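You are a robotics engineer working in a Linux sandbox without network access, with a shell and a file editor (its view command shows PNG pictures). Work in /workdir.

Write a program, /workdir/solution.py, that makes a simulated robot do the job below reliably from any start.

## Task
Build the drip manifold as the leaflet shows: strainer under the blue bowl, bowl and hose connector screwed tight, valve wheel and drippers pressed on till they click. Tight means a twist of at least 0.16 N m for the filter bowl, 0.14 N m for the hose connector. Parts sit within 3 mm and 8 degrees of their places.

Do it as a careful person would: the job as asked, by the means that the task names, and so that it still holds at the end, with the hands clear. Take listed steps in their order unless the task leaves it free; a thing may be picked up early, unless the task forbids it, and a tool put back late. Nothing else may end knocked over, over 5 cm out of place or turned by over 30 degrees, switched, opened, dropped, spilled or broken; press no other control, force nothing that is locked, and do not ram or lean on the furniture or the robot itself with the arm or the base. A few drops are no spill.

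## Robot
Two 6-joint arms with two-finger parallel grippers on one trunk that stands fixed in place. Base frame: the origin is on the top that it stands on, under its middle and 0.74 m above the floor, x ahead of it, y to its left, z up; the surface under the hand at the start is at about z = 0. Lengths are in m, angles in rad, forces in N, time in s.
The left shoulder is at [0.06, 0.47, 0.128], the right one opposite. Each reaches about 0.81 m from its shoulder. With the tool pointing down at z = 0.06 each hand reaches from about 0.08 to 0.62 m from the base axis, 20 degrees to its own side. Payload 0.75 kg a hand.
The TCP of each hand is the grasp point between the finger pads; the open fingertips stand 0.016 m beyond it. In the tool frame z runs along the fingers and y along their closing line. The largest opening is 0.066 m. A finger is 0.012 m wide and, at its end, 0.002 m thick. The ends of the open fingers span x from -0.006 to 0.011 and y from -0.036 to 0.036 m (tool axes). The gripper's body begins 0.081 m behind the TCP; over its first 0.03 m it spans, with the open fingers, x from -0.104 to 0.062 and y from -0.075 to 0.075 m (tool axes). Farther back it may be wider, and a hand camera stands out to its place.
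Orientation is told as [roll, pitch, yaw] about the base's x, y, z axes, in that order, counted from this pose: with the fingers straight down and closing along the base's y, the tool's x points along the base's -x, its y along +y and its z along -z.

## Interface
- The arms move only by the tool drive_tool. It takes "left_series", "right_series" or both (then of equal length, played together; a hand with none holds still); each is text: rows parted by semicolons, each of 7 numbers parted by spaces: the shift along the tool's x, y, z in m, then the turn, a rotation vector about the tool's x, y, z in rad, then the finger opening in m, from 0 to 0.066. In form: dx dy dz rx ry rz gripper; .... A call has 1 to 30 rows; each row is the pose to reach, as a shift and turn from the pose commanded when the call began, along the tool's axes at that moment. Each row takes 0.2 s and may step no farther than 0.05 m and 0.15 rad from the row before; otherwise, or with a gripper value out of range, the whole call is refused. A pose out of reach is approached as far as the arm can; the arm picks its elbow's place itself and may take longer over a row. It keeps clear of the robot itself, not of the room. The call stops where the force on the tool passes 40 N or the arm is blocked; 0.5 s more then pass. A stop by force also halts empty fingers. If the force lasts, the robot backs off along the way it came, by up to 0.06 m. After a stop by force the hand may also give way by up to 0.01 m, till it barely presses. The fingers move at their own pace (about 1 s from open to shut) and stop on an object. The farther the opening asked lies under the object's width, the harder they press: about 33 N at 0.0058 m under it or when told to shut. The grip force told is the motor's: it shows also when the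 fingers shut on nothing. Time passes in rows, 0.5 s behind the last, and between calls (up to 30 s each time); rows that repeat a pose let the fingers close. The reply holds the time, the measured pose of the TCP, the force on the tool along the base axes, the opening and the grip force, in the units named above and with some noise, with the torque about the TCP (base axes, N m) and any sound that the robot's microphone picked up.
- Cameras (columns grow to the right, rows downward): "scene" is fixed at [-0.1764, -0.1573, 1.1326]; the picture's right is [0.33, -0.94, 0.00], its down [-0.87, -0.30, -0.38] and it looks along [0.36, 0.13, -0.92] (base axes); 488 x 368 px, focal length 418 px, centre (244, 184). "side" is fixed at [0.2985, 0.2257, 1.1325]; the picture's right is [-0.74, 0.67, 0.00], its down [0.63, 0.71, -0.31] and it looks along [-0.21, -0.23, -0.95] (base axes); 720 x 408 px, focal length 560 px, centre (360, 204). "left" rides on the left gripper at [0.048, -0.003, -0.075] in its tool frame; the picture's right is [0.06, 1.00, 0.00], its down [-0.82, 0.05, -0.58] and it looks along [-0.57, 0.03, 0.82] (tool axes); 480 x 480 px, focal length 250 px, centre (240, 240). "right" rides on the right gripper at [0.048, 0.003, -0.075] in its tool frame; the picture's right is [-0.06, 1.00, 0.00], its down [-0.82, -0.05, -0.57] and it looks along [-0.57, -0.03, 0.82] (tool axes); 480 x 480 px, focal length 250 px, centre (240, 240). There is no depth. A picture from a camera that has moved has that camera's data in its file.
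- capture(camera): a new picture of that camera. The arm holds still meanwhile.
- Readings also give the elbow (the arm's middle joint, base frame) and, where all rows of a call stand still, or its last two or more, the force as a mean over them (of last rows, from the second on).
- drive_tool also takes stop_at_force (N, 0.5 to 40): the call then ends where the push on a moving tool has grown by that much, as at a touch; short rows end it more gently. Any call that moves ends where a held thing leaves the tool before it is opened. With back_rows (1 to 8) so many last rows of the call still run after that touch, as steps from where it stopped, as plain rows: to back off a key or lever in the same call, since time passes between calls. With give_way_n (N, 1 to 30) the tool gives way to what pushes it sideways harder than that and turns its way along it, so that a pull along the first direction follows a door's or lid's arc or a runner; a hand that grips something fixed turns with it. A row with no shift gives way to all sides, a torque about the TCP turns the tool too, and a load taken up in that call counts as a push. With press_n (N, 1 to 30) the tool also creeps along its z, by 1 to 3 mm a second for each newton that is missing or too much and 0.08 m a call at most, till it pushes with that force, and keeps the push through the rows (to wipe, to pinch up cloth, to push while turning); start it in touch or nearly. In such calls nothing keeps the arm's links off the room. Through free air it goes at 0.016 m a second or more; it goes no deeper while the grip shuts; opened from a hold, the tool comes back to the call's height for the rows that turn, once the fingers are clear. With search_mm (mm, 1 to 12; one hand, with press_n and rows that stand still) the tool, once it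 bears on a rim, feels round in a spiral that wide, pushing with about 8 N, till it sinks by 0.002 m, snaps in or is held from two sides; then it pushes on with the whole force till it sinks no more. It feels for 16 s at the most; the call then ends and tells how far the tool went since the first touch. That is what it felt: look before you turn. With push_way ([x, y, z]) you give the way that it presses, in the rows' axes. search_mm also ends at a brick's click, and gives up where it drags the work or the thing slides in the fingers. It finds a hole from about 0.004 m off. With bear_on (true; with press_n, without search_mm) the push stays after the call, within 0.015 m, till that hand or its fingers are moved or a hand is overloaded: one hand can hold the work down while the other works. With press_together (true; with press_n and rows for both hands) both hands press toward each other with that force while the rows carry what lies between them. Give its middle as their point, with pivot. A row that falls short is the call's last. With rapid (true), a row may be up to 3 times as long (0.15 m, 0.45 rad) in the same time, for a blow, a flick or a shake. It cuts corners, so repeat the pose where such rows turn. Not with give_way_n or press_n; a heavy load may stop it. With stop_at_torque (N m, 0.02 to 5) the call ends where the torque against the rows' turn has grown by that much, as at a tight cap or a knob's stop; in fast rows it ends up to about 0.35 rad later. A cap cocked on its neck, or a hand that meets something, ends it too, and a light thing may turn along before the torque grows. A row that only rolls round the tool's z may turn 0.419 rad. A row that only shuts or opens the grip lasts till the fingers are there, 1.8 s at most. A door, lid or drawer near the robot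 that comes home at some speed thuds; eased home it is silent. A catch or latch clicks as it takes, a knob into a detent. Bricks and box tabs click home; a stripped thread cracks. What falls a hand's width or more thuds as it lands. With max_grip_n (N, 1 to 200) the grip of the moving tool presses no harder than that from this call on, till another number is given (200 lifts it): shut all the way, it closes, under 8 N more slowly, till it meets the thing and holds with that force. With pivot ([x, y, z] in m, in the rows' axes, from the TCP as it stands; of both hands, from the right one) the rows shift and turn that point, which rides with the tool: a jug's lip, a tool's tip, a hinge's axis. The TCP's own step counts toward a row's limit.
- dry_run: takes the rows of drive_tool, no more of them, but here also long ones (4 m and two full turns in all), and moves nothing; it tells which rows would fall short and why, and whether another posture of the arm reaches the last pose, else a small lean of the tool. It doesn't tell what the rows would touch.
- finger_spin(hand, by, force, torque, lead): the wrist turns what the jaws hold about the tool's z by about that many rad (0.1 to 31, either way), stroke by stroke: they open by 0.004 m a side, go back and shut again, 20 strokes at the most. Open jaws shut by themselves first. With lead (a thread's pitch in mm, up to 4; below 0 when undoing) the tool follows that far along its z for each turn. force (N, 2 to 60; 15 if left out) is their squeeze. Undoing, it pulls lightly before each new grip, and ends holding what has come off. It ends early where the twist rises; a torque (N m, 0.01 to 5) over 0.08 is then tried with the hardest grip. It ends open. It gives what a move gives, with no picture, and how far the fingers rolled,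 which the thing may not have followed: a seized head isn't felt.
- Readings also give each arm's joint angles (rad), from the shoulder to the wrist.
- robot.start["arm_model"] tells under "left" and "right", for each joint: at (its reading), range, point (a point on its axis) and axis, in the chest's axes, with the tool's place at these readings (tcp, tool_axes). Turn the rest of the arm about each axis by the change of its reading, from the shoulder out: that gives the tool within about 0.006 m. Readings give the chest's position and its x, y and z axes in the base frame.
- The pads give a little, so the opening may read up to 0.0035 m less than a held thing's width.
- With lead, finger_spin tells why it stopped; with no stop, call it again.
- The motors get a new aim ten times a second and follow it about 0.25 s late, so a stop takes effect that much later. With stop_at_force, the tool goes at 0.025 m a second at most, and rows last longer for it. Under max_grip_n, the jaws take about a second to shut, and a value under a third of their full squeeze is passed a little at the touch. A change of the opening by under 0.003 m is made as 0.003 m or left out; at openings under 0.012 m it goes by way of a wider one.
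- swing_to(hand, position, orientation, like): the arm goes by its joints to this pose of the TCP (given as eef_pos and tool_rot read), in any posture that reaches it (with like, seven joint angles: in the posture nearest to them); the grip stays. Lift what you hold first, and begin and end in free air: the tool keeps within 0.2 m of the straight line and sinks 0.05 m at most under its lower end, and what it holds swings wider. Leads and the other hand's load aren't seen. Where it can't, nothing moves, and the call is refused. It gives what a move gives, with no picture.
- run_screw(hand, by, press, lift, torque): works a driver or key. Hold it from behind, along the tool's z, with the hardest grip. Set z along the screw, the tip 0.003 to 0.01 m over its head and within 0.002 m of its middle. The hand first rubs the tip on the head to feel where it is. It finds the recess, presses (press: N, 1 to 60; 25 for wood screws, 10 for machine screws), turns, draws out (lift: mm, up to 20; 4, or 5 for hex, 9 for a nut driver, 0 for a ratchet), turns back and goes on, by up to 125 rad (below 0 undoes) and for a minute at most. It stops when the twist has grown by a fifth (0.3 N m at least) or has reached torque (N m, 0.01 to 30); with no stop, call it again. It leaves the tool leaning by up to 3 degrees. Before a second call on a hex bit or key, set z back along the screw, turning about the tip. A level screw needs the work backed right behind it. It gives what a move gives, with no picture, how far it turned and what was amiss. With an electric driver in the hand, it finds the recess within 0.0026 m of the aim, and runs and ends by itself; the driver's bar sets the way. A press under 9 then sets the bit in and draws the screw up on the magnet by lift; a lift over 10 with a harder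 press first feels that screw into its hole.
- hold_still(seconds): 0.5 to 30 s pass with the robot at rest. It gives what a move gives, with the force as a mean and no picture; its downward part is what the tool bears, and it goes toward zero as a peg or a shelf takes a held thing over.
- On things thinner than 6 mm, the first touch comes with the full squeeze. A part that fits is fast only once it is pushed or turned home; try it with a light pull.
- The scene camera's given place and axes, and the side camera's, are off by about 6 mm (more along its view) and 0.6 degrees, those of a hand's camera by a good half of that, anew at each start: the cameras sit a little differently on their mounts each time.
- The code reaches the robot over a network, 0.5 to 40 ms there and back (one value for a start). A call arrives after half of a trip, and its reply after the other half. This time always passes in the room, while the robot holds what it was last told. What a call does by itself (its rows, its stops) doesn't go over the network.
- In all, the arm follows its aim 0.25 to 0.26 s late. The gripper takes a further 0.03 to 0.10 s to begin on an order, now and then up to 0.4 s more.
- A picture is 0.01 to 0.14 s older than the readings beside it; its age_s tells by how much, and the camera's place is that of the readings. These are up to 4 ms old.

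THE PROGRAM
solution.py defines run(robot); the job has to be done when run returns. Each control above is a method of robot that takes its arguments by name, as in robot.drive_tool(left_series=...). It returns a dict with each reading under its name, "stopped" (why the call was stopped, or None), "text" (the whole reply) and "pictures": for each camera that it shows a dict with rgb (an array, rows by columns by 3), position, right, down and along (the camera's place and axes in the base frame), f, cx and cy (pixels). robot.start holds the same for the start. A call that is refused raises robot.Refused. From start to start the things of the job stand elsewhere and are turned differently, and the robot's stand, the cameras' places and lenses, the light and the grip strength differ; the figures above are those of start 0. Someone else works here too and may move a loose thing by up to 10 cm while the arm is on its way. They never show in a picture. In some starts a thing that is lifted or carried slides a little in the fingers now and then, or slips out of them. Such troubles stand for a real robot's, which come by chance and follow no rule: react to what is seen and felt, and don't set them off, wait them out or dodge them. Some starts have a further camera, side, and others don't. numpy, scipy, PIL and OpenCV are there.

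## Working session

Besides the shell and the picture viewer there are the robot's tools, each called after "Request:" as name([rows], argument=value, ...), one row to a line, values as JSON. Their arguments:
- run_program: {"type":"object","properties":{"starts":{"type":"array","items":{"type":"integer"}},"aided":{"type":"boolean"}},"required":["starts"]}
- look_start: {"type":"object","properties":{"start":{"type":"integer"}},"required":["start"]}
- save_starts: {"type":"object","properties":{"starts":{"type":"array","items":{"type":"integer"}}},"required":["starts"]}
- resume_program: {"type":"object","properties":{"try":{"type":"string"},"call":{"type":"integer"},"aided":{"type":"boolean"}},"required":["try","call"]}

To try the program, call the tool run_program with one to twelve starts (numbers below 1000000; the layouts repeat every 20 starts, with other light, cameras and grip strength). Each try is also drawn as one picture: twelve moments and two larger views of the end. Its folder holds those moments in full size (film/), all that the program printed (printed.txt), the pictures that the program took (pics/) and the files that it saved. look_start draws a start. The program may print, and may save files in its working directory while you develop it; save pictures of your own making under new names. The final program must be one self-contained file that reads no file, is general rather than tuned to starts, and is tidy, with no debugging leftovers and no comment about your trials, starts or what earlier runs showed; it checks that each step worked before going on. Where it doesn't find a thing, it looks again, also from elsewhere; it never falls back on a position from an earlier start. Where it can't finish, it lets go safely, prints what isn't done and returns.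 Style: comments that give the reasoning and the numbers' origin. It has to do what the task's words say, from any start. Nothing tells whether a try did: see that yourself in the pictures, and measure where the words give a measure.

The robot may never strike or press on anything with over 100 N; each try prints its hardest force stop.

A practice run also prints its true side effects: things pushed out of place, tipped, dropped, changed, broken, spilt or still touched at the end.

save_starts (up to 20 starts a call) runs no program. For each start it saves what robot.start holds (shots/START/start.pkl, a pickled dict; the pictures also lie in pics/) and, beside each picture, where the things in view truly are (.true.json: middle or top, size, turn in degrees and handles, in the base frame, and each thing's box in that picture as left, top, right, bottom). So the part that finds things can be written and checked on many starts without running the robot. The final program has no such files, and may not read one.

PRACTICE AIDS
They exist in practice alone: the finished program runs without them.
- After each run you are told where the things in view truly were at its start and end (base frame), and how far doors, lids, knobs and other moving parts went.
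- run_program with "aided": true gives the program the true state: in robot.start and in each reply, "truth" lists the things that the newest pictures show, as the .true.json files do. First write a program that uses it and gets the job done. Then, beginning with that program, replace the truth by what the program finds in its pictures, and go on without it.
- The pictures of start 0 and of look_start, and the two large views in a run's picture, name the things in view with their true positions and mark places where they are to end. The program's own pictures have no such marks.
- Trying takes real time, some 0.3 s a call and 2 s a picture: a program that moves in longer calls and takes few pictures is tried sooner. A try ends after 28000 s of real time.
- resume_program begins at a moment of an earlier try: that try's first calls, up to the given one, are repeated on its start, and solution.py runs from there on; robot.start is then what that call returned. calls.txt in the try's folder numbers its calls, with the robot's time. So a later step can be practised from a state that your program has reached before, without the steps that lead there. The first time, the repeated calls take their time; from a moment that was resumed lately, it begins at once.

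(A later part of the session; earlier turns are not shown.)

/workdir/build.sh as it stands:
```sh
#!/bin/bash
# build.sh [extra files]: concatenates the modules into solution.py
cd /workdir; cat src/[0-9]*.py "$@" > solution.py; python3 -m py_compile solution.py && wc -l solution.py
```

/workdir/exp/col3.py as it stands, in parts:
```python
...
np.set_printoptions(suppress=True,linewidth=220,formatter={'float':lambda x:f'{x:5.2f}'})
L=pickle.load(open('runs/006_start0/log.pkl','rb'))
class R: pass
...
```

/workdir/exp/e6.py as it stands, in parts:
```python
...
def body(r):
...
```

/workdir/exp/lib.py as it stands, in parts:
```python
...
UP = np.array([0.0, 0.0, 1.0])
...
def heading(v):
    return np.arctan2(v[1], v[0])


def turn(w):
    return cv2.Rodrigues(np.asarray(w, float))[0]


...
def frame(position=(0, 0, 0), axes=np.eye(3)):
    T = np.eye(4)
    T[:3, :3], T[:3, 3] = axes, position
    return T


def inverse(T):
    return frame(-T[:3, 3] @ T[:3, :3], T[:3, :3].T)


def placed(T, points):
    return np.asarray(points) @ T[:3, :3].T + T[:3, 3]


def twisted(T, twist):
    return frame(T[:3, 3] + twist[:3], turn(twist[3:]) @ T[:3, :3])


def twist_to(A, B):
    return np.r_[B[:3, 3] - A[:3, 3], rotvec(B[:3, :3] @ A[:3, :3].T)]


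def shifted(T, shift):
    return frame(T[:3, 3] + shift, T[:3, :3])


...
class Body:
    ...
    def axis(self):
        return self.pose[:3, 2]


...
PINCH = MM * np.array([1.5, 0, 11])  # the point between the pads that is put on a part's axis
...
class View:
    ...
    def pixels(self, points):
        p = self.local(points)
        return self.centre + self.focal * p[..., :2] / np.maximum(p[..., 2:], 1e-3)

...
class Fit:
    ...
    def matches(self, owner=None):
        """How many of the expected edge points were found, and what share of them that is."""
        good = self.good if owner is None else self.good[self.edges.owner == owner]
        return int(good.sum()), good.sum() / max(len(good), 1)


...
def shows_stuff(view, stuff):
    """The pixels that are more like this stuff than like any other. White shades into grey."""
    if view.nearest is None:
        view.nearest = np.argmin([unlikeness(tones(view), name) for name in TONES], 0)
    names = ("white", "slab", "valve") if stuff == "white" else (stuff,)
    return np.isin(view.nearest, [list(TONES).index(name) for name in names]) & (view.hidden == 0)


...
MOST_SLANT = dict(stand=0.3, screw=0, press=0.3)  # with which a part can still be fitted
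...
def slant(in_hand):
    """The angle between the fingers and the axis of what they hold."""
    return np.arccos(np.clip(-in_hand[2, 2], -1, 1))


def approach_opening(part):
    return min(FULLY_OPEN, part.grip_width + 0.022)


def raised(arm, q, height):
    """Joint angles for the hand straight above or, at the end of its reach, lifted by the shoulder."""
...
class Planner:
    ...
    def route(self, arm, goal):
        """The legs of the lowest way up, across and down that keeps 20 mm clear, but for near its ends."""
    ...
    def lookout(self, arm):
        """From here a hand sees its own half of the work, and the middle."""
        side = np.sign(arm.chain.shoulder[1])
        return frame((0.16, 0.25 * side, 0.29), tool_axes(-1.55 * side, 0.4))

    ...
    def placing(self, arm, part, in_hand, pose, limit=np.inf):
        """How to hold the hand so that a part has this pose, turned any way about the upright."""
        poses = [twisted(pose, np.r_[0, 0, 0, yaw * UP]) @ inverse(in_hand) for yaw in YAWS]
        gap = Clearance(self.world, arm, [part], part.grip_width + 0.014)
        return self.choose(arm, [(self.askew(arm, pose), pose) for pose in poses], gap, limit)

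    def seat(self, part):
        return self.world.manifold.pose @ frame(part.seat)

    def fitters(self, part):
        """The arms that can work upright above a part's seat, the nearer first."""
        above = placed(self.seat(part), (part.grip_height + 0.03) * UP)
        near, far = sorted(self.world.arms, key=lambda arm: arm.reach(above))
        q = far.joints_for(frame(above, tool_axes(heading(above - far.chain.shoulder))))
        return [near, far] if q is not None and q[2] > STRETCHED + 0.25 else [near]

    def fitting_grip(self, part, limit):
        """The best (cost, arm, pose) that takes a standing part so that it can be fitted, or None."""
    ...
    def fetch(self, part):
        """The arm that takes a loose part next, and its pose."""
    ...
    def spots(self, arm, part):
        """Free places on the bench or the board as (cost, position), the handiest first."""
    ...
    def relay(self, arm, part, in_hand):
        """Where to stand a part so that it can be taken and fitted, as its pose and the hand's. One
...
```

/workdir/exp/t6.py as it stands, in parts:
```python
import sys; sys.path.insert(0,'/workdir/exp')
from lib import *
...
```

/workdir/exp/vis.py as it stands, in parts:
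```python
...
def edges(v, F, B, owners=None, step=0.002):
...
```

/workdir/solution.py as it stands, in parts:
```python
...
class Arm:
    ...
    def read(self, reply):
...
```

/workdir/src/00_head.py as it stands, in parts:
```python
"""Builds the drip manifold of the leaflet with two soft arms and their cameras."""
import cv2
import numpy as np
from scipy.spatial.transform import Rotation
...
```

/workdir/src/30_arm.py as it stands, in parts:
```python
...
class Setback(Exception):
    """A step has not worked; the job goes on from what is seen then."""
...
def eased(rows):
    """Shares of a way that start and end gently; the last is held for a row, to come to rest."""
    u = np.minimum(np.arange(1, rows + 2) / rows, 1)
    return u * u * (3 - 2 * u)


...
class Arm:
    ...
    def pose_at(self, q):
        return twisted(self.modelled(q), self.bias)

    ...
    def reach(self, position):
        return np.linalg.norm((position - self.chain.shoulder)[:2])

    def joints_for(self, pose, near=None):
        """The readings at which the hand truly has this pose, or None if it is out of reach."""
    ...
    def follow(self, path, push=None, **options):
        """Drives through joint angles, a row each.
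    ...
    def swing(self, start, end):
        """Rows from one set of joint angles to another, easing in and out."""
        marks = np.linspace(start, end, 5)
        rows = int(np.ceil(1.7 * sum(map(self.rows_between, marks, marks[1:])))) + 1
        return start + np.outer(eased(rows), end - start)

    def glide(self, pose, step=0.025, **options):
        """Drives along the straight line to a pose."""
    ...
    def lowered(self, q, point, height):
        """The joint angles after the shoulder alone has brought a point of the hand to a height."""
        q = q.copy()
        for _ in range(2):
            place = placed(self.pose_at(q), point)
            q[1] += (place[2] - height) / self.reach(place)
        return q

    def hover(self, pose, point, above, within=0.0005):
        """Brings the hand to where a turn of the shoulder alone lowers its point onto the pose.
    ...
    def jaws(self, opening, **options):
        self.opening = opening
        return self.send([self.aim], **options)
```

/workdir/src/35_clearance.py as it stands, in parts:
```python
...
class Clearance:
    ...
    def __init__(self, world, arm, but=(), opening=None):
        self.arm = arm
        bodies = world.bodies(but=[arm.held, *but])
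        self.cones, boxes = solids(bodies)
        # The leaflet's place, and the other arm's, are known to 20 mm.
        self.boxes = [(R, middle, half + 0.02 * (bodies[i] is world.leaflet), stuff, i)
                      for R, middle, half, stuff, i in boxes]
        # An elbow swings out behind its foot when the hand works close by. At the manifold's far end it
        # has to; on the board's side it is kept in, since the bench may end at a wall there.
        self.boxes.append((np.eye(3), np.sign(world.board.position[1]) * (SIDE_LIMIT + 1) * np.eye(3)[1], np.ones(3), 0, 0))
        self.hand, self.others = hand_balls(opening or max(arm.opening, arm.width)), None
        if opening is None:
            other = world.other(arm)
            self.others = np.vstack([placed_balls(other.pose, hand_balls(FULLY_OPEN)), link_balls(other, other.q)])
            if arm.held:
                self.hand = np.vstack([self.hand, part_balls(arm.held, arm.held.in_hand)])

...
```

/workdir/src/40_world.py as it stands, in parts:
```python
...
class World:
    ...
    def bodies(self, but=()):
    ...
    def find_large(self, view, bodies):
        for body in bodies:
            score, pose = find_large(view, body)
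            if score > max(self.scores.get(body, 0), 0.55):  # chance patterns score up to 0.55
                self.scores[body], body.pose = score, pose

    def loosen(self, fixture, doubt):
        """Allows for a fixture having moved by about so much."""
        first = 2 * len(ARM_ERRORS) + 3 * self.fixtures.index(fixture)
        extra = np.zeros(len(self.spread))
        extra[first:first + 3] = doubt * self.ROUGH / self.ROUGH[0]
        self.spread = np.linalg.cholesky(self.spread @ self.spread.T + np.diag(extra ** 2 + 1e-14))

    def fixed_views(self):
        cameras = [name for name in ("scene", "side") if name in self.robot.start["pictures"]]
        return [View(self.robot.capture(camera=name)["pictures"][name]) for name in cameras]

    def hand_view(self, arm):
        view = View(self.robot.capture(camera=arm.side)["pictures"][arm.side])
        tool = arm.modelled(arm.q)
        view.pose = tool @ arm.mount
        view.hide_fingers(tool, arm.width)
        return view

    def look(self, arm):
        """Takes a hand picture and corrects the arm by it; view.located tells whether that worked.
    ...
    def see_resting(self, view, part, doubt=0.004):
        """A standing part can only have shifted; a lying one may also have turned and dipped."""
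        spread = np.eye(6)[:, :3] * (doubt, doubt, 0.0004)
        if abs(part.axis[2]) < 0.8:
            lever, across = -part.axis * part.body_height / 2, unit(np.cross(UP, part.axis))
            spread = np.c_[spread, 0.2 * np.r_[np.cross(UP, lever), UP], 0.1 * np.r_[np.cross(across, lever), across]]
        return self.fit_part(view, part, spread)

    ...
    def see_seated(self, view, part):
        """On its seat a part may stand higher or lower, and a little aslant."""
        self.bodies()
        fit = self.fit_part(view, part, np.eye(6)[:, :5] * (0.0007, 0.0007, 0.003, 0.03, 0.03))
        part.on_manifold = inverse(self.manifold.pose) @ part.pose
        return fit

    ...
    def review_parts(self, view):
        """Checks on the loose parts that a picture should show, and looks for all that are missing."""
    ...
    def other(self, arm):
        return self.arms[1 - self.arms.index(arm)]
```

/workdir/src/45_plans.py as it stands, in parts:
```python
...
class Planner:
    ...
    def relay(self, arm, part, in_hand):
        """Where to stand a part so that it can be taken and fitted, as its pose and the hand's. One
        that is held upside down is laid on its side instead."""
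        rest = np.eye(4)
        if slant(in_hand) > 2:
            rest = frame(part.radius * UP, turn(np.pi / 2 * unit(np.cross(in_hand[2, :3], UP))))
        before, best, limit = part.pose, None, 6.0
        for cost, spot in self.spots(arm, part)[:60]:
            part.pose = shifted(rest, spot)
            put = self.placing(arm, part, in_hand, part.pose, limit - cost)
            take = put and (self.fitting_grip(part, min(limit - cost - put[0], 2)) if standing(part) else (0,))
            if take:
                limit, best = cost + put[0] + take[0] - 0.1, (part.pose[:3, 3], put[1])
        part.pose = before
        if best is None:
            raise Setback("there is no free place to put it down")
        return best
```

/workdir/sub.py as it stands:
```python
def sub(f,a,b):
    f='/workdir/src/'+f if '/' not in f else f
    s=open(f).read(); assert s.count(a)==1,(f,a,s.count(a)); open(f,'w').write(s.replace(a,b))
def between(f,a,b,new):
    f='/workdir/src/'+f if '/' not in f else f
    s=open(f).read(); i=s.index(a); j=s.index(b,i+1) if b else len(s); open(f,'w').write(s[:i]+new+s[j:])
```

```bash
cd /workdir && cat > src/50_job.py <<'E'


# ----------------------------------------------------------------------------------------------
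# The job. Each part goes from loose to held, started and home; after a setback the hands draw
# back, and the next step is chosen by the state that the part is then found in.
# ----------------------------------------------------------------------------------------------

class Job:
    def __init__(self, robot):
        self.world = World(robot)
        self.plan = Planner(self.world)

    # ------------------------------------------------------------------ moving

    def go(self, arm, pose, above=0.0):
        goal = arm.joints_for(pose)
        if goal is None:
            raise Setback("the place is out of reach")
        for leg in self.plan.route(arm, raised(arm, goal, pose[2, 3] + above)):
            arm.follow(leg)

    def park(self, arm):
        parking = self.plan.parking(arm)
        if np.linalg.norm(arm.pose[:3, 3] - parking[:3, 3]) > 0.04:
            self.go(arm, parking)

    def travel(self, arm, pose, above=0.0):
        self.park(self.world.other(arm))
        self.go(arm, pose, above)

    def rise(self, arm, by):
        arm.glide(arm.pose_at(raised(arm, arm.q, arm.pose[2, 3] + by)))

    # ------------------------------------------------------------------ looking round

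    def survey(self):
        world = self.world
        large = [*world.fixtures, world.leaflet]
        fixed = world.fixed_views()
        for view in fixed:
            world.find_large(view, large)
        if world.board.pose is None or world.manifold.pose is None:
            raise Setback("the manifold or the board is not to be seen")
        for arm in world.arms:
            self.rise(arm, max(0.31 - arm.pose[2, 3], 0.01))
        views = []
        for arm in sorted(world.arms, key=lambda arm: -arm.reach(world.board.position)):
            self.travel(arm, self.plan.lookout(arm))
            view = world.hand_view(arm)
            world.find_large(view, [body for body in world.fixtures if world.scores[body] < 0.7])
            views.append(world.look(arm))
        world.wide_views = [(view, shows_stuff(view, "bench")) for view in fixed + views]
        world.review_parts(views[-1])

    def search(self, part):
        world = self.world
        for arm in sorted(world.arms, key=lambda arm: arm.reach(world.board.position)):
            self.travel(arm, self.plan.lookout(arm))
            world.review_parts(world.look(arm))
            if part.pose is not None:
                return
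        for view in world.fixed_views():
            world.review_parts(view)
        if part.pose is None:
            raise Setback("it is not to be seen")

    # ------------------------------------------------------------------ taking and leaving

    def sight(self, arm, part):
        world = self.world
        view = world.look(arm)
        if part.state == "started":
            seen = world.see_seated(view, part).accepted
        else:
            seen = world.see_resting(view, part).accepted
        if not seen:
            part.state, part.pose, part.on_manifold = "loose", None, None
            world.review_parts(view)
            raise Setback("it is not where it was")
        return view

    def take(self, arm, part, pose):
        """Comes down over a part, looking from two heights, and grips it."""
        in_hand = inverse(pose) @ part.pose
        arm.opening = approach_opening(part)
        self.travel(arm, pose, part.height - part.grip_height + 0.035)
        self.sight(arm, part)
        arm.glide(shifted(part.pose @ inverse(in_hand), 0.005 * UP))
        self.sight(arm, part)
        pose = part.pose @ inverse(in_hand)
        arm.hover(pose, PINCH, 0.004, 0.001)
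        arm.follow([arm.lowered(arm.q, PINCH, placed(pose, PINCH)[2])] * 2)
        self.grip(arm, part)

    def grip(self, arm, part):
        arm.jaws(0, max_grip_n=12 if part.fit == "stand" else 200)
        if not self.holds(arm, part):
            arm.jaws(approach_opening(part))
            raise Setback("the fingers have not got it")
        self.world.bodies()
        part.in_hand = inverse(arm.pose) @ part.pose
        part.in_hand[1, 3] = 0  # the pads have brought it to their middle
        arm.held, part.on_manifold = part, None
        if part.state == "loose":
            part.state = "held"

    def holds(self, arm, part):
        return -0.005 < arm.width - part.grip_width < 0.004

    def release(self, arm):
        part = arm.held
        self.world.bodies()
        if part.state == "held":
            part.state = "loose"
        else:
            part.on_manifold = inverse(self.world.manifold.pose) @ part.pose
        arm.held = None
        arm.jaws(part.grip_width + 0.014)

    def see_held(self, arm):
        view = self.world.look(arm)
        if not (self.world.see_held(view, arm).accepted or self.world.see_held(view, arm, 3).accepted):
            raise Setback("it does not sit in the fingers as it did")
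        return view

    def upright_at(self, arm, position):
        """The pose, nearest to the present one, in which the held part stands upright at a position."""
        part = arm.held
        self.world.bodies()
        return frame(position, turn(np.cross(part.axis, UP)) @ part.pose[:3, :3]) @ inverse(part.in_hand)

    def put_down(self, arm, part):
        position, pose = self.plan.relay(arm, part, part.in_hand)
        self.travel(arm, pose, 0.03)
        self.see_held(arm)
        pose = self.upright_at(arm, position)
        arm.glide(shifted(pose, 0.003 * UP))
        arm.glide(shifted(arm.pose, (pose[2, 3] - arm.pose[2, 3] - 0.001) * UP), push=3)
        self.release(arm)
        part.pose = frame(np.r_[part.position[:2], position[2]])
        self.rise(arm, part.height - part.grip_height + 0.03)
        self.sight(arm, part)

    # ------------------------------------------------------------------ fitting

    def proud(self, part):
        """How far a part stands above its place."""
        self.world.bodies()
        return part.position[2] - part.seat[2]

    def lower(self, arm, part, push):
        arm.glide(shifted(arm.pose, -self.proud(part) * UP), 0.003, push=push)

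    def start(self, arm, part, pose):
        """Sets a held part onto its seat."""
        depth = part.rim - part.seat[2]
        self.travel(arm, pose, depth + 0.02)
        for attempt in range(5):
            self.see_held(arm)
            foot = part.in_hand[:3, 3]
            pose = self.upright_at(arm, placed(self.plan.seat(part), (depth - 0.001) * UP))
            landed = arm.lowered(arm.q, foot, part.rim - 0.001)
            miss = np.linalg.norm((placed(arm.pose_at(landed), foot) - placed(pose, foot))[:2])
            if attempt and miss < 0.0006 or attempt == 4:
                break
            arm.hover(pose, foot, 0.005, 0.0004)
        arm.follow(arm.swing(arm.q, arm.lowered(arm.q, foot, part.rim - 0.003)), push=0)
        part.state = "started"

    def fasten(self, arm, part):
        getattr(self, part.fit)(arm, part)
        part.state = "home"
        self.release(arm)
        self.rise(arm, part.height - part.grip_height + 0.03)
        self.world.loosen(self.world.manifold, 0.002)
        self.world.see_seated(self.world.look(arm), part)

    def stand(self, arm, part):
        self.lower(arm, part, 3)

    # ------------------------------------------------------------------ the order of things

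    def advance(self, part):
        """The one step that brings a part nearer to its place."""
        holder = next((arm for arm in self.world.arms if arm.held is part), None)
        if part.pose is None:
            self.search(part)
        elif part.state == "loose":
            arm, pose = self.plan.fetch(part)
            self.take(arm, part, pose)
            self.rise(arm, 0.03)
        elif part.state == "held":
            fits = holder in self.plan.fitters(part) and slant(part.in_hand) < MOST_SLANT[part.fit] + 0.08
            best = fits and self.plan.placing(holder, part, part.in_hand, self.plan.seat(part))
            if best:
                self.start(holder, part, best[1])
            else:
                self.put_down(holder, part)
        else:
            self.fasten(holder, part)

    def build(self):
        self.survey()
        world = self.world
        supplier = min(world.arms, key=lambda arm: arm.reach(world.board.position))
        drippers = sorted(world.parts[4:], key=lambda part: 0 if part.pose is None else -supplier.reach(part.position))
        for part in world.parts[:4] + drippers:
            while part.state != "home":
                self.advance(part)
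E
python3 - <<'E'
from sub import *
between('30_arm.py','    def glide(','    def lowered(','''    def glide(self, pose, step=0.025, **options):
        """Drives along the straight line to a pose."""
        start, path = self.pose, [self.q]
        twist = twist_to(start, pose)
        for u in eased(int(1.5 * max(np.linalg.norm(twist[:3]) / step, np.linalg.norm(twist[3:]) / 0.1)) + 1):
            q = self.joints_for(twisted(start, u * twist), path[-1])
            path += [] if q is None else [q]  # at the end of the reach, the middle of a line may lie beyond it
        if q is None:
            raise Setback("the place is out of reach")
        return self.follow(path[1:], **options)

''')
E
cat > exp/dbg.py <<'E'


# ======== experiment helpers
import pickle, time, traceback
np.set_printoptions(suppress=True, linewidth=200, precision=1)
class Logged:
    def __init__(s, r):
        s._r = r; s.start = r.start; s.Refused = r.Refused; s.log = [('start', {}, r.start)]; s.truth = r.start.get('truth')
    def __getattr__(s, n):
        def f(**kw):
            o = getattr(s._r, n)(**kw); s.log.append((n, kw, o))
            if o.get('truth'): s.truth = o['truth']
            e = extra(o)
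            if e and n != 'capture': say('   !!', e)
            return o
        return f
    def save(s): pickle.dump(s.log, open('log.pkl', 'wb'))
LOG = []; ROB = [None]
def say(*a):
    r = ROB[0]; LOG.append(f"{len(r.log)-1 if r else 0:4d} " + ' '.join(str(x) for x in a))
NPIC = [0]
def draw(view, fits, name, k=2):
    im = cv2.resize(((view.rgb / 255.) ** .7 * 255).astype(np.uint8), None, fx=k, fy=k, interpolation=cv2.INTER_CUBIC)
    m = cv2.resize(view.hidden, None, fx=k, fy=k, interpolation=cv2.INTER_NEAREST)
    cv2.drawContours(im, cv2.findContours(m, cv2.RETR_LIST, cv2.CHAIN_APPROX_SIMPLE)[0], -1, (255, 255, 0), 1)
    for f in fits:
        for p, g in zip(view.pixels(f.edges.points), f.good):
            cv2.circle(im, tuple(((p + 0.5) * k * 16 - 8).astype(int)), 16, (0, 255, 0) if g else (255, 0, 0), -1, cv2.LINE_AA, 4)
    cv2.imwrite(f'{name}.jpg', im[..., ::-1])
def tell(name):
    r = ROB[0]
    return [(t['centre'], t['tilt'], t['yaw'], t['foot_top_z']) for t in (r.truth or []) if t['name'] == name]
def extra(o):
    return ' | '.join(l for l in o['text'].split('\n') if l and not l.startswith(('left_', 'right_', 'clock', 'chest', 'left joints', 'right joints', 'stops so far')))
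def inhand(T):
    return f'foot {T[:3, 3] * 1000} axis {np.degrees(T[:2, 2])}'
def hook(cls, name, after=None, before=None):
    if not hasattr(cls, name): return
    old = getattr(cls, name)
    def new(self, *a, **k):
        if before: before(self, *a, **k)
        r = old(self, *a, **k)
        if after: after(self, r, *a, **k)
        return r
    setattr(cls, name, new)
W = [None]
def onman(p):
    return inverse(W[0].manifold.pose @ frame(p.seat)) @ p.pose
def install_hooks():
    def looked(w, v, arm):
        W[0] = w; v.tag = f'd{len(ROB[0].log)-1:04d}'; v.fits = [v.fit]; draw(v, v.fits, v.tag)
        say(f' look {arm.side[0]} loc={int(v.located)}', [(v.fit.matches(i)[0], round(float(v.fit.matches(i)[1]), 2)) for i in (0, 1)], 'bias', arm.bias[:3] * 1000, 'man', w.manifold.position[:2] * 1000, f'{np.degrees(heading(w.manifold.pose[:3,0])):.1f}', f"t={arm.reply['clock']:.0f}")
    hook(World, 'look', looked)
    def fitted(kind):
        def f(w, fit, view, p, *a):
            if isinstance(p, Arm): p = p.held
            if DEPTH[0]: return
            if hasattr(view, 'tag'): view.fits.append(fit); draw(view, view.fits, view.tag)
            c, s = fit.matches()
            say(f'  {kind} {p.colour} ok={int(fit.accepted)} {c} {s:.2f}', inhand(p.in_hand) + ' | seat ' + inhand(onman(p)) if kind == 'held' else inhand(onman(p)) if kind == 'seated' else inhand(p.pose), tell(p.name) if ROB[0].truth and kind != 'resting' else '')
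        return f
    hook(World, 'see_held', fitted('held')); hook(World, 'see_seated', fitted('seated')); hook(World, 'see_resting', fitted('resting'))
    DEPTH = [0]
    def down(*a, **k): DEPTH[0] += 1
    def found(w, r, view, p): DEPTH[0] -= 1; say('  find', p.colour, None if p.pose is None else f'{inhand(p.pose)} up {p.axis[2]:.2f}')
    hook(World, 'find_part', found, down)
    def reviewed(w, r, view): DEPTH[0] -= 1
    hook(World, 'review_parts', reviewed, down)
    hook(Job, 'advance', None, lambda j, p: say(f'== {p.name} {p.state}'))
    hook(Arm, 'hover', lambda a, r, *x: say(f'  hover {r*1000:.2f}'))
    hook(Arm, 'jaws', lambda a, r, o, **k: say(f"  jaws {o*1000:.0f} -> {a.width*1000:.1f} {r[a.side+'_gripper_force']}"))
    def followed(a, r, path, push=None, **k):
        if push is not None:
            s = ''
            if a.held: a.held.pose = a.pose @ a.held.in_hand; s = inhand(onman(a.held)) if a.held.state != 'held' or np.linalg.norm(onman(a.held)[:2, 3]) < 0.02 else inhand(a.held.pose)
            say(f'  push {push:.0f} {s} F {a.force} M {a.moment*100} roll {a.q[5]:.3f} lag {(a.aim-a.q)[5]*1000:.0f} w {a.width*1000:.1f}')
    hook(Arm, 'follow', followed)
    hook(Job, 'go', lambda j, r, a, pose, above=0: say(f'  go {a.side[0]} {a.pose[:3,3]*1000} yaw {np.degrees(heading(a.pose[:3,1]))-90:.0f} lean {np.degrees(np.arcsin(a.pose[2,0])):.0f} off {a.offset*1000}'))
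def debug_run(robot, body):
    r = ROB[0] = Logged(robot); install_hooks(); t0 = time.time()
    try: body(r)
    except Exception: say(traceback.format_exc()); print(traceback.format_exc()[-600:])
    finally:
        r.save(); open('log.txt', 'w').write('\n'.join(LOG) + '\n'); print('calls', len(r.log), 'real', round(time.time() - t0))
E
cat > exp/e7.py <<'E'
def x_press(self, arm, part):
    for push in (3, 6, 10, 14, 18, 22, 26, 30):
        arm.glide(shifted(arm.pose, -0.001*UP), push=push)
        if 'click' in arm.reply['text']: break
    self.see_held(arm)
def x_screw(self, arm, part):
    arm.glide(shifted(arm.pose, -0.003*UP), push=4); arm.glide(shifted(arm.pose, -0.001*UP), push=5); self.see_held(arm)
    half = 1.5 if part.colour == 'blue' else 0.6
    centre = frame(self.plan.seat(part)[:3,3]); home = arm.pose; ang = 0; total = 0
    def at(a, z): 
        T = centre @ frame(axes=turn(-a*UP)) @ inverse(centre) @ home; T[2,3] = z; return T
    for stroke in range(30):
        while ang < half-0.01:
            ang += 0.3; total += 0.3
            arm.glide(at(ang, arm.pose[2,3]-0.0002), push=4)
            if abs(arm.moment[2]) > 0.3 or 'crack' in arm.reply['text']: say('total', total); self.see_held(arm); return
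        say('total', total); self.see_held(arm)
        self.release(arm); ang = -half
        arm.glide(at(ang, part.position[2]+part.grip_height+PINCH[2])); self.grip(arm, part)
Job.press = x_press; Job.screw = x_screw
def run(robot): debug_run(robot, lambda r: Job(r).build())
E
./build.sh exp/dbg.py exp/e7.py
```

```text
1683 solution.py
```

Request:
run_program(starts=[0], aided=true)

```text
start 0: the program ran to its end; ended at 51 s after 26 calls; force stops 0; side effects: drip strainer is still touched; picture: runs/009_start0/film.png
truly, at the start (base frame, m): drip manifold middle [0.16, -0.173, 0.04], turned -98.0 degrees; strainer middle [0.146, 0.213, 0.037], turned 86.0 degrees; filter bowl middle [0.151, 0.287, 0.041], turned 86.0 degrees; hose connector middle [0.14, 0.138, 0.03], turned 86.0 degrees; valve wheel middle [0.056, 0.104, 0.018], turned 86.0 degrees; red dripper middle [0.071, 0.308, 0.022], turned 86.0 degrees; green dripper middle [0.063, 0.209, 0.022], turned 86.0 degrees; green dripper middle [0.06, 0.159, 0.022], turned 86.0 degrees; red dripper middle [0.067, 0.259, 0.022], turned 86.0 degrees; manifold leaflet middle [0.469, -0.148, 0.133], turned -95.0 degrees; scrap tray middle [0.23, -0.717, 0.013], turned -89.0 degrees
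truly, at the end (base frame, m): drip manifold middle [0.16, -0.173, 0.04], turned -98.0 degrees; strainer middle [0.145, 0.216, 0.064], turned 86.0 degrees; filter bowl middle [0.151, 0.287, 0.041], turned 86.0 degrees; hose connector middle [0.14, 0.138, 0.03], turned 86.0 degrees; valve wheel middle [0.056, 0.104, 0.018], turned 86.0 degrees; red dripper middle [0.071, 0.308, 0.022], turned 86.0 degrees; green dripper middle [0.063, 0.209, 0.022], turned 86.0 degrees; green dripper middle [0.06, 0.159, 0.022], turned 86.0 degrees; red dripper middle [0.067, 0.259, 0.022], turned 86.0 degrees; fittings board middle [0.103, 0.201, 0.005], turned -94.0 degrees; manifold leaflet middle [0.469, -0.148, 0.133], turned -95.0 degrees
~~~~~~^^
  File "solution.py", line 1578, in build
    self.advance(part)
    ~~~~~~~~~~~~^^^^^^
  File "solution.py", line 1620, in new
    r = old(self, *a, **k)
  File "solution.py", line 1567, in advance
    self.put_down(holder, part)
    ~~~~~~~~~~~~~^^^^^^^^^^^^^^
  File "solution.py", line 1502, in put_down
    position, pose = self.plan.relay(arm, part, part.in_hand)
                     ~~~~~~~~~~~~~~~^^^^^^^^^^^^^^^^^^^^^^^^^
  File "solution.py", line 1368, in relay
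    raise Setback("there is no free place to put it down")
<run_path>.Setback: there is no free place to put it down

calls 27 real 40
```

```bash
cd /workdir && cut -c1-220 runs/009_start0/log.txt | head -40; wc -l src/*.py; ls runs/009_start0
```

```text
   5   go l [281.9 359.4 302.3] yaw -34 lean 0 off [ 4.3 -8.1  3.4 -2.1 -0.4 -0.5]
   6   go r [ 160.6 -248.2  290.4] yaw 89 lean 22 off [ 2.1 -4.3  1.5 -2.5  5.2  1.2]
   8  look r loc=1 [(652, 0.91), (133, 0.89)] bias [ 0.  -0.  -0.1] man [ 156.7 -171.3] -97.8 t=13
   9   go r [ 279.  -360.   300.4] yaw 35 lean 0 off [-2.1 -2.9  1.8  0.3  2.1  1.3]
  10   go l [159.5 250.5 288.5] yaw -89 lean 23 off [ 6.2 -3.6 -5.2 -7.3  6.9  1.5]
  12  look l loc=1 [(258, 0.86), (170, 1.0)] bias [ 0.  0. -0.] man [ 157.2 -171.5] -98.2 t=20
  12   find yellow None
  12   find blue foot [150.9 288.2   9. ] axis [0. 0.] up 1.00
  12   find orange foot [139.2 139.4   9. ] axis [0. 0.] up 1.00
  12   find white foot [ 49.6 100.2   9. ] axis [0. 0.] up 1.00
  12   find red foot [ 70.6 309.5   9. ] axis [0. 0.] up 1.00
  12   find green foot [ 62.6 210.2   9. ] axis [0. 0.] up 1.00
  12   find green foot [ 58.8 160.6   9. ] axis [0. 0.] up 1.00
  12   find red foot [ 66.8 259.9   9. ] axis [0. 0.] up 1.00
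  12 == strainer loose
  13   go l [160.4 250.2 290.1] yaw -89 lean 23 off [ 4.  -4.2 -5.  -1.6  5.8  4.5]
  14  look l loc=1 [(258, 0.86), (172, 1.0)] bias [0. 0. 0.] man [ 157.3 -171.5] -98.2 t=24
  14   find yellow None
  15   go l [280.4 359.8 300.7] yaw -34 lean -0 off [ 3.5 -5.4 -1.4 -1.1  4.6  3.2]
  16   go r [ 160.4 -250.7  288.9] yaw 89 lean 23 off [ 3.9 -1.8 -3.  -4.8  4.6  2.3]
  17  look r loc=1 [(645, 0.9), (122, 0.88)] bias [-0. -0. -0.] man [ 157.2 -171.5] -98.2 t=32
  17   find yellow foot [145.  214.7   9. ] axis [0. 0.] up 1.00
  17 == strainer loose
  18   go r [ 279.8 -360.2  301.5] yaw 34 lean -0 off [ 1.  -0.   0.7 -0.6  2.2  1.2]
  19   go l [145.4 212.3 113.2] yaw -75 lean -0 off [ 4.8 -2.2  3.5 -4.7  1.1  4.6]
  20  look l loc=1 [(331, 0.78), (107, 1.0)] bias [-0.  -0.   0.1] man [ 157.5 -172.2] -98.1 t=44
  20   resting yellow ok=1 87 0.81 foot [144.3 214.    9. ] axis [0. 0.] 
  22  look l loc=1 [(178, 0.78), (62, 1.0)] bias [ 0. -0.  0.] man [ 157.4 -172. ] -98.0 t=46
  22   resting yellow ok=1 146 0.92 foot [143.9 214.5   8.9] axis [0. 0.] 
  23   hover 0.28
  25   jaws 0 -> 20.9 10.2
  26 == strainer held
  26 Traceback (most recent call last):
  File "solution.py", line 1659, in debug_run
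    try: body(r)
         ~~~~^^^
  File "solution.py", line 1683, in <lambda>
    def run(robot): debug_run(robot, lambda r: Job(r).build())
                                               ~~~~~~~~~~~~^^
  File "solution.py", line 1578, in build
   65 src/00_head.py
  119 src/10_shapes.py
  309 src/20_vision.py
  156 src/25_finding.py
  225 src/30_arm.py
  107 src/35_clearance.py
  211 src/40_world.py
  177 src/45_plans.py
  209 src/50_job.py
 1578 total
calls.txt
d0008.jpg
d0012.jpg
d0014.jpg
d0017.jpg
d0020.jpg
d0022.jpg
film
film.png
log.pkl
log.txt
pics
printed.txt
solution.py
```

View /workdir/runs/009_start0/d0012.jpg

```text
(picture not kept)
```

```bash
cd /workdir && cat > exp/replay.py <<'E'
import sys,os,pickle,types
class End(BaseException): pass
class Fake:
    class Refused(Exception): pass
    def __init__(s,d,upto=None):
        s.log=pickle.load(open(d+'/log.pkl','rb')); s.start=s.log[0][2]; s.i=0; s.upto=upto or len(s.log)-1
    def __getattr__(s,n):
        def f(**kw):
            if s.i>=s.upto: raise End()
            s.i+=1; m,k,o=s.log[s.i]
            assert m==n,(s.i,m,n)
            return o
        return f
def load(d,fresh=False):
    src=open('/workdir/solution.py' if fresh else d+'/solution.py').read()
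    M=types.ModuleType('m'); exec(compile(src,'sol','exec'),M.__dict__); return M
def replay(d,upto=None,fresh=False):
    d='/workdir/runs/'+[x for x in sorted(os.listdir('/workdir/runs')) if x.startswith(d)][0]
    M=load(d,fresh); r=Fake(d,upto); j=M.Job(r)
    try: j.build()
    except End: pass
    except M.Setback as e: print('setback',e)
    return M,j,r
E
cat > tmp/r1.py <<'E'
import sys; sys.path.insert(0,'/workdir/exp')
from replay import *
M,j,r=replay('009'); globals().update({k:v for k,v in M.__dict__.items() if not k.startswith('__')})
w=j.world; P=j.plan; a=w.arms[0]; p=a.held
S=P.spots(a,p); print(len(S),S[:3]); print(inhand(p.in_hand), slant(p.in_hand))
p.pose=frame(S[0][1]); print(P.placing(a,p,p.in_hand,p.pose)); print(p.pose); print(P.fitting_grip(p,2))
E
python3 tmp/r1.py
```

```text
setback there is no free place to put it down
136 [(np.float64(0.29213118427481927), array([0.1, 0. , 0. ])), (np.float64(0.31821729755804573), array([0.3, 0. , 0. ])), (np.float64(0.33564624325309383), array([0.3, 0. , 0. ]))]
foot [ 1.6  0.  56.1] axis [-0.4 -0. ] 0.006482072368558038
(np.float64(0.022007174214181902), array([[ 0. ,  1. , -0. ,  0.1],
       [ 1. , -0. , -0. ,  0. ],
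       [-0. , -0. , -1. ,  0.1],
       [ 0. ,  0. ,  0. ,  1. ]]))
[[ 1.   0.   0.   0.1]
 [-0.   1.  -0.   0.2]
 [-0.   0.   1.   0. ]
 [ 0.   0.   0.   1. ]]
None
```

```bash
cd /workdir && python3 - <<'E'
from sub import *
sub('00_head.py','import cv2\n','import copy\n\nimport cv2\n')
sub('45_plans.py','''        before, best, limit = part.pose, None, 6.0
        for cost, spot in self.spots(arm, part)[:60]:
''','''        spots, part, best, limit = self.spots(arm, part), copy.copy(part), None, 6.0
        for cost, spot in spots[:60]:
''')
sub('45_plans.py','''        part.pose = before
''','')
sub('35_clearance.py','''        bodies = world.bodies(but=[arm.held, *but])
''','''        bodies = world.bodies(but=[arm.held, world.other(arm).held if opening else None, *but])
''')
sub('50_job.py','''        world.review_parts(views[-1])
''','''        for view in views[::-1]:
            world.review_parts(view)
''')
E
sed -i "s/lean {np.degrees(np.arcsin(a.pose\[2,0\])):.0f} off {a.offset\*1000}/lean {np.degrees(np.arcsin(a.pose[2,0])):.0f}/" exp/dbg.py
./build.sh exp/dbg.py exp/e7.py
```

```text
1685 solution.py
```

Request:
run_program(starts=[0], aided=true)

```text
start 0: the program ran to its end; ended at 813 s after 491 calls; force stops 0; side effects: none; picture: runs/010_start0/film.png
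truly, at the start (base frame, m): drip manifold middle [0.16, -0.173, 0.04], turned -98.0 degrees; strainer middle [0.146, 0.213, 0.037], turned 86.0 degrees; filter bowl middle [0.151, 0.287, 0.041], turned 86.0 degrees; hose connector middle [0.14, 0.138, 0.03], turned 86.0 degrees; valve wheel middle [0.056, 0.104, 0.018], turned 86.0 degrees; red dripper middle [0.071, 0.308, 0.022], turned 86.0 degrees; green dripper middle [0.063, 0.209, 0.022], turned 86.0 degrees; green dripper middle [0.06, 0.159, 0.022], turned 86.0 degrees; red dripper middle [0.067, 0.259, 0.022], turned 86.0 degrees; manifold leaflet middle [0.469, -0.148, 0.133], turned -95.0 degrees; scrap tray middle [0.23, -0.717, 0.013], turned -89.0 degrees
truly, at the end (base frame, m): drip manifold middle [0.162, -0.175, 0.04], turned -98.0 degrees; strainer middle [0.174, -0.086, 0.096], turned 53.0 degrees; filter bowl middle [0.174, -0.086, 0.1], turned 95.0 degrees; hose connector middle [0.184, -0.021, 0.089], turned 84.0 degrees; valve wheel middle [0.165, -0.153, 0.077], turned 48.0 degrees; red dripper middle [0.071, 0.308, 0.022], turned 86.0 degrees; green dripper middle [0.145, -0.287, 0.077], turned 46.0 degrees; green dripper middle [0.151, -0.247, 0.078], turned 56.0 degrees; red dripper middle [0.067, 0.259, 0.022], turned 86.0 degrees; manifold leaflet middle [0.469, -0.148, 0.133], turned -95.0 degrees; fittings board middle [0.103, 0.201, 0.005], turned -94.0 degrees
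pose, part.height - part.grip_height + 0.035)
    ~~~~~~~~~~~^^^^^^^^^^^^^^^^^^^^^^^^^^^^^^^^^^^^^^^^^^^^^^^^^^^
  File "solution.py", line 1399, in travel
    self.go(arm, pose, above)
    ~~~~~~~^^^^^^^^^^^^^^^^^^
  File "solution.py", line 1622, in new
    r = old(self, *a, **k)
  File "solution.py", line 1389, in go
    for leg in self.plan.route(arm, raised(arm, goal, pose[2, 3] + above)):
               ~~~~~~~~~~~~~~~^^^^^^^^^^^^^^^^^^^^^^^^^^^^^^^^^^^^^^^^^^^^
  File "solution.py", line 1253, in route
    raise Setback("there is no clear way")
<run_path>.Setback: there is no clear way

calls 492 real 730
```

```bash
cd /workdir && cut -c1-200 runs/010_start0/log.txt | sed -n '18,150p' | grep -v ' look ' | sed 's/  */ /g'
```

```text
 14 find yellow None
 15 go l [279.8 359.3 301.3] yaw -35 lean 0
 16 go r [ 161. -250.9 288.6] yaw 88 lean 23
 17 find yellow foot [144.6 214.2 9. ] axis [0. 0.] up 1.00
 17 == strainer loose
 18 go r [ 280. -359.3 301.8] yaw 35 lean -0
 19 go l [145. 211.2 112.9] yaw -75 lean -0
 20 resting yellow ok=1 92 0.88 foot [144. 213.8 9. ] axis [0. 0.] 
 22 resting yellow ok=1 150 0.93 foot [143.8 214.3 9. ] axis [0. 0.] 
 23 hover 0.15
 25 jaws 0 -> 20.9 10.2
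 26 == strainer held
 28 go l [103.7 47.7 87.4] yaw -90 lean -0
 29 held yellow ok=1 111 0.97 foot [ 2.1 0.1 55.6] axis [ 0.2 -0.3] | seat foot [-122.1 -85.2 -34.8] axis [-0.4 -0.1] [([0.105, 0.049, 0.062], 0, 76.0, [0.033, 0.09])]
 31 push 3 foot [104.9 47.7 -0.5] axis [-0.1 0.4] F [ 0.5 -0.7 8.6] M [13. -3. -1.] roll -0.141 lag 0 w 20.9
 32 jaws 36 -> 36.1 0.1
 34 resting yellow ok=1 116 0.93 foot [104.4 48. -0. ] axis [0. 0.] 
 34 == strainer loose
 35 go l [279.7 360.7 301.6] yaw -34 lean -0
 36 go r [105.8 49.6 97.7] yaw 90 lean 0
 37 resting yellow ok=1 103 0.96 foot [104.5 46.7 -0. ] axis [0. 0.] 
 39 resting yellow ok=1 138 0.89 foot [104.8 46.6 -0.1] axis [0. 0.] 
 41 hover 0.25
 43 jaws 0 -> 20.9 10.1
 44 == strainer held
 47 go r [170.8 -81.6 154.2] yaw 67 lean -0
 48 held yellow ok=1 112 0.97 foot [ 1.7 -0.1 56. ] axis [-0.3 0.1] | seat foot [ 0.2 1.1 30.1] axis [ 0.2 -0.1] [([0.174, -0.084, 0.127], 0, 53.0, [0.099, 0.155])]
 51 hover 0.36
 52 held yellow ok=1 113 0.97 foot [ 1.7 -0.1 56.1] axis [-0.3 0.1] | seat foot [-0.9 0.4 17.6] axis [ 0.8 -0.2] [([0.173, -0.083, 0.114], 1, 53.0, [0.086, 0.143])]
 53 push 0 foot [ 0.5 -0.9 10. ] axis [-0.2 0.2] F [0.6 1.9 2.8] M [-4. 1. -1.] roll 0.145 lag 1 w 20.9
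 53 == strainer started
 54 push 3 foot [ 1. -0.7 -0.2] axis [-0.2 0.1] F [2.3 2. 2.2] M [-19. -1. 3.] roll 0.145 lag 2 w 20.9
 55 jaws 36 -> 36.1 0.1
 57 seated yellow ok=1 103 1.00 foot [ 1. -0.6 -0.9] axis [-0.4 0.1] [([0.172, -0.084, 0.096], 0, 53.0, [0.068, 0.124])]
 57 == filter bowl loose
 58 go r [ 280.5 -358.9 302.4] yaw 34 lean -1
 59 go l [153.5 283.6 121.6] yaw -60 lean 8
 60 resting blue ok=1 100 0.88 foot [146.7 289.4 8.9] axis [0. 0.] 
 62 resting blue ok=1 99 0.77 foot [146.4 289.4 8.8] axis [0. 0.] 
 64 hover 0.55
 66 jaws 0 -> 42.2 32.7
 67 == filter bowl held
 68 go l [287. 3. 87.1] yaw -60 lean 8
 69 held blue ok=1 85 0.89 foot [-6.2 -0.2 57. ] axis [ 8.4 -0. ] | seat foot [-102.6 104.4 -37.7] axis [ 0. -0.1] [([0.29, 0.004, 0.06], 0, 86.0, [0.028, 0.092])]
 71 push 3 foot [286.1 4.6 1.2] axis [-0.3 0.4] F [-2. 4.2 6.5] M [ 0. 4. -1.] roll 0.040 lag 0 w 42.2
 72 jaws 57 -> 57.2 0.1
 74 resting blue ok=1 124 0.95 foot [285.7 4.5 -0. ] axis [0. 0.] 
 74 == filter bowl loose
 75 go l [279.4 359.9 304.2] yaw -34 lean -1
 76 go r [287.7 2.3 104.9] yaw 60 lean 1
 77 resting blue ok=1 112 0.87 foot [286.5 4.6 -0.1] axis [0. 0.] 
 79 resting blue ok=1 128 0.91 foot [286.9 4.2 -0.1] axis [0. 0.] 
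 82 hover 0.41
 84 jaws 0 -> 42.2 32.8
 85 == filter bowl held
 88 go r [169.5 -81.8 159.5] yaw 68 lean -0
 89 held blue ok=1 99 0.89 foot [ 1. 0.2 57.5] axis [-0.4 -0.4] | seat foot [ 0.8 -0.2 34.9] axis [-0.1 0. ] [([0.172, -0.084, 0.135], 0, 93.0, [0.103, 0.168])]
 100 hover 0.06
 101 held blue ok=1 101 0.91 foot [ 0.9 0.2 57.5] axis [-0.4 -0.3] | seat foot [-0.7 -0. 16.8] axis [ 0.8 -0.3] [([0.173, -0.083, 0.117], 1, 94.0, [0.085, 0.15])]
 102 push 0 foot [-0.8 0.2 11.9] axis [ 0.3 -0.2] F [-0.5 -0.4 1.6] M [-8. 2. 2.] roll 0.137 lag 3 w 42.2
 102 == filter bowl started
 103 push 4 foot [0.1 0.2 8.9] axis [ 0.1 -0.2] F [-0.9 -1.5 4.6] M [-1. 10. 3.] roll 0.136 lag 4 w 42.2
 104 push 5 foot [0.1 0.2 8.9] axis [ 0.1 -0.2] F [-0.1 -0.1 7.1] M [-6. 14. 2.] roll 0.136 lag 2 w 42.2
 105 held blue ok=1 94 0.91 foot [ 1.6 0.3 57.5] axis [-1. -0.3] | seat foot [ 0.9 -0.1 8.9] axis [-0.5 0. ] [([0.173, -0.084, 0.109], 0, 93.0, [0.077, 0.141])]
 106 push 4 foot [ 0.9 -0.4 8.7] axis [-0.6 0.2] F [-1.2 -4.1 1.8] M [39. 7. 10.] roll 0.431 lag 8 w 42.2
 107 push 4 foot [ 0.5 -0.8 8.6] axis [-0.3 0.5] F [-0.3 -2.5 3.9] M [-3. 12. 2.] roll 0.733 lag 7 w 42.2
 108 push 4 foot [ 0.2 -1. 8.6] axis [-0.2 0.6] F [-0.7 -5.3 0.9] M [59. -1. 8.] roll 1.028 lag 11 w 42.2
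 109 push 4 foot [ 0.1 -0.9 8.2] axis [-0.1 0.6] F [-0.6 -5.5 1.3] M [ 59. -10. 3.] roll 1.326 lag 11 w 42.2
 110 push 4 foot [-0.2 -0.8 8.1] axis [0.1 0.6] F [-1. -5.4 1.8] M [ 62. -22. 7.] roll 1.625 lag 10 w 42.2
 110 total 1.5
 111 held blue ok=1 96 0.89 foot [ 1.7 0.4 57.3] axis [-0.8 -0.5] | seat foot [ 0.2 -0.6 8.2] axis [0.1 0.2] [([0.173, -0.084, 0.109], 0, 7.0, [0.076, 0.141])]
 112 jaws 57 -> 57.2 0.1
 115 jaws 0 -> 42.2 33.0
 116 push 4 foot [-0.8 -0.4 8.2] axis [0.2 0.4] F [-0.6 2.8 -3.1] M [ -9. -15. 3.] roll -1.086 lag 15 w 42.2
 117 push 4 foot [-0.9 -0.2 8. ] axis [0.3 0.3] F [ 1.1 1.3 -7.7] M [-8. -3. 5.] roll -0.778 lag 9 w 42.2
 118 push 4 foot [-1. 0.2 7.9] axis [0.4 0.2] F [-0.8 -6.2 4.9] M [-6. 25. 6.] roll -0.473 lag 6 w 42.2
 119 push 4 foot [-0.9 0.5 7.8] axis [0.4 0.1] F [-0.7 -4.3 3.1] M [24. 2. 6.] roll -0.175 lag 10 w 42.2
 120 push 4 foot [-0.8 0.6 7.7] axis [0.3 0.1] F [-0.3 -2.8 3.8] M [ 19. -12. 5.] roll 0.127 lag 10 w 42.2
 121 push 4 foot [-0.4 1. 7.5] axis [ 0.2 -0.1] F [-0.1 -4.9 3.6] M [36. 23. 3.] roll 0.426 lag 11 w 42.2
 122 push 4 foot [-0.2 1.2 7.3] axis [ 0.2 -0.1] F [-0.7 -4.5 3.9] M [44. 18. 6.] roll 0.728 lag 9 w 42.2
 123 push 4 foot [0. 1.2 7.2] axis [ 0.1 -0.1] F [-0.2 -5.6 3.4] M [51. 16. 2.] roll 1.022 lag 13 w 42.2
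 124 push 4 foot [0.4 1. 7. ] axis [ 0. -0.2] F [-1.1 -6.9 2.4] M [48. -1. 4.] roll 1.323 lag 11 w 42.2
 125 push 4 foot [0.7 0.9 6.9] axis [-0.1 -0.2] F [-0.2 -4.9 0.4] M [62. -9. 9.] roll 1.623 lag 9 w 42.2
 125 total 4.499999999999999
 126 held blue ok=1 105 0.96 foot [ 1.6 0.5 56.7] axis [-0.7 -0.7] | seat foot [ 0.1 -0.7 6.8] axis [0.2 0.2] [([0.173, -0.084, 0.107], 0, -163.0, [0.075, 0.139])]
 127 jaws 57 -> 57.2 0.1
 130 jaws 0 -> 41.1 32.8
 131 push 4 foot [-0.4 -0.2 6.6] axis [ 0.2 -0. ] F [ 0.2 -6.6 3.1] M [29. -7. 6.] roll -1.076 lag 9 w 41.1
 132 push 4 foot [-0.3 0.1 6.5] axis [ 0. -0.1] F [-2.5 -7.7 2.9] M [ 39. -34. 8.] roll -0.777 lag 13 w 41.1
 133 push 4 foot [-0.3 0.3 6.2] axis [-0.1 -0.2] F [-1.9 -6.7 2.8] M [ 28. -41. 6.] roll -0.471 lag 9 w 41.1
 134 push 4 foot [-0.3 0.4 6.1] axis [-0. -0.2] F [-0.6 -4.8 1.6] M [ 3. 13. 8.] roll -0.167 lag 8 w 41.1
 135 push 4 foot [-0.3 0.6 6. ] axis [ 0.1 -0.3] F [-1.2 -4.7 2.1] M [14. -2. 6.] roll 0.133 lag 9 w 41.1
 136 push 4 foot [-0. 0.6 5.8] axis [ 0. -0.2] F [-1. -3.4 1.3] M [34. -2. 2.] roll 0.433 lag 8 w 41.1
 137 push 4 foot [0.4 0.7 5.5] axis [-0.3 -0.1] F [-0.6 -4.9 2.4] M [44. 15. 6.] roll 0.727 lag 14 w 41.1
 138 push 4 foot [0.5 0.9 5.3] axis [-0.2 -0.1] F [-0.5 -1.9 2.6] M [13. 27. 7.] roll 1.033 lag 7 w 41.1
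 139 push 4 foot [0.6 0.9 5.2] axis [-0.1 -0.1] F [-0.9 -4.6 2.6] M [26. -9. 10.] roll 1.328 lag 10 w 41.1
 140 push 4 foot [0.8 0.8 5. ] axis [-0.1 -0.2] F [ 0. -0.4 0.4] M [64. -4. 7.] roll 1.631 lag 5 w 41.1
 140 total 7.499999999999997
 141 held blue ok=1 100 0.91 foot [ 1. 0.2 55.4] axis [-0.8 -0.4] | seat foot [ 0.2 -0.6 5.1] axis [0.2 0.2] [([0.173, -0.084, 0.106], 0, 25.0, [0.074, 0.138])]
 142 jaws 57 -> 57.2 0.1
 145 jaws 0 -> 41.8 32.9
 146 push 4 foot [-0.4 -0.2 5. ] axis [0.4 0. ] F [2.4 5.2 0. ] M [-5. 33. 6.] roll -1.074 lag 7 w 41.8
 147 push 4 foot [-0.3 0.2 4.9] axis [ 0.3 -0.1] F [-0.3 -3.3 2.1] M [ 31. -10. 2.] roll -0.777 lag 12 w 41.8
 148 push 4 foot [-0.3 0.4 4.7] axis [ 0.3 -0.3] F [-0.3 -3.2 3.3] M [20. -2. 8.] roll -0.471 lag 8 w 41.8
 149 push 4 foot [-0.1 0.6 4.6] axis [ 0.2 -0.3] F [-0.2 -4.3 3. ] M [14. -1. 1.] roll -0.168 lag 7 w 41.8
 150 push 4 foot [0.1 0.5 4.4] axis [ 0.2 -0.4] F [-0.2 -3.4 2.4] M [29. 4. 5.] roll 0.133 lag 7 w 41.8
 151 push 4 foot [0.2 0.5 4.3] axis [ 0.1 -0.4] F [-0.4 -2.4 2.6] M [25. 2. 7.] roll 0.437 lag 4 w 41.8
 152 push 4 foot [0.5 0.2 4.2] axis [-0.1 -0.3] F [-1. -3.7 1.1] M [46. 5. 6.] roll 0.731 lag 9 w 41.8
 153 push 4 foot [0.9 0.1 4.1] axis [-0.2 -0.2] F [-1.1 -4.1 1.1] M [49. -2. 6.] roll 1.031 lag 8 w 41.8
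 154 push 4 foot [ 1. -0. 3.9] axis [-0.3 -0.2] F [-1.9 -5.2 0. ] M [ 61. -17. 8.] roll 1.328 lag 9 w 41.8
```

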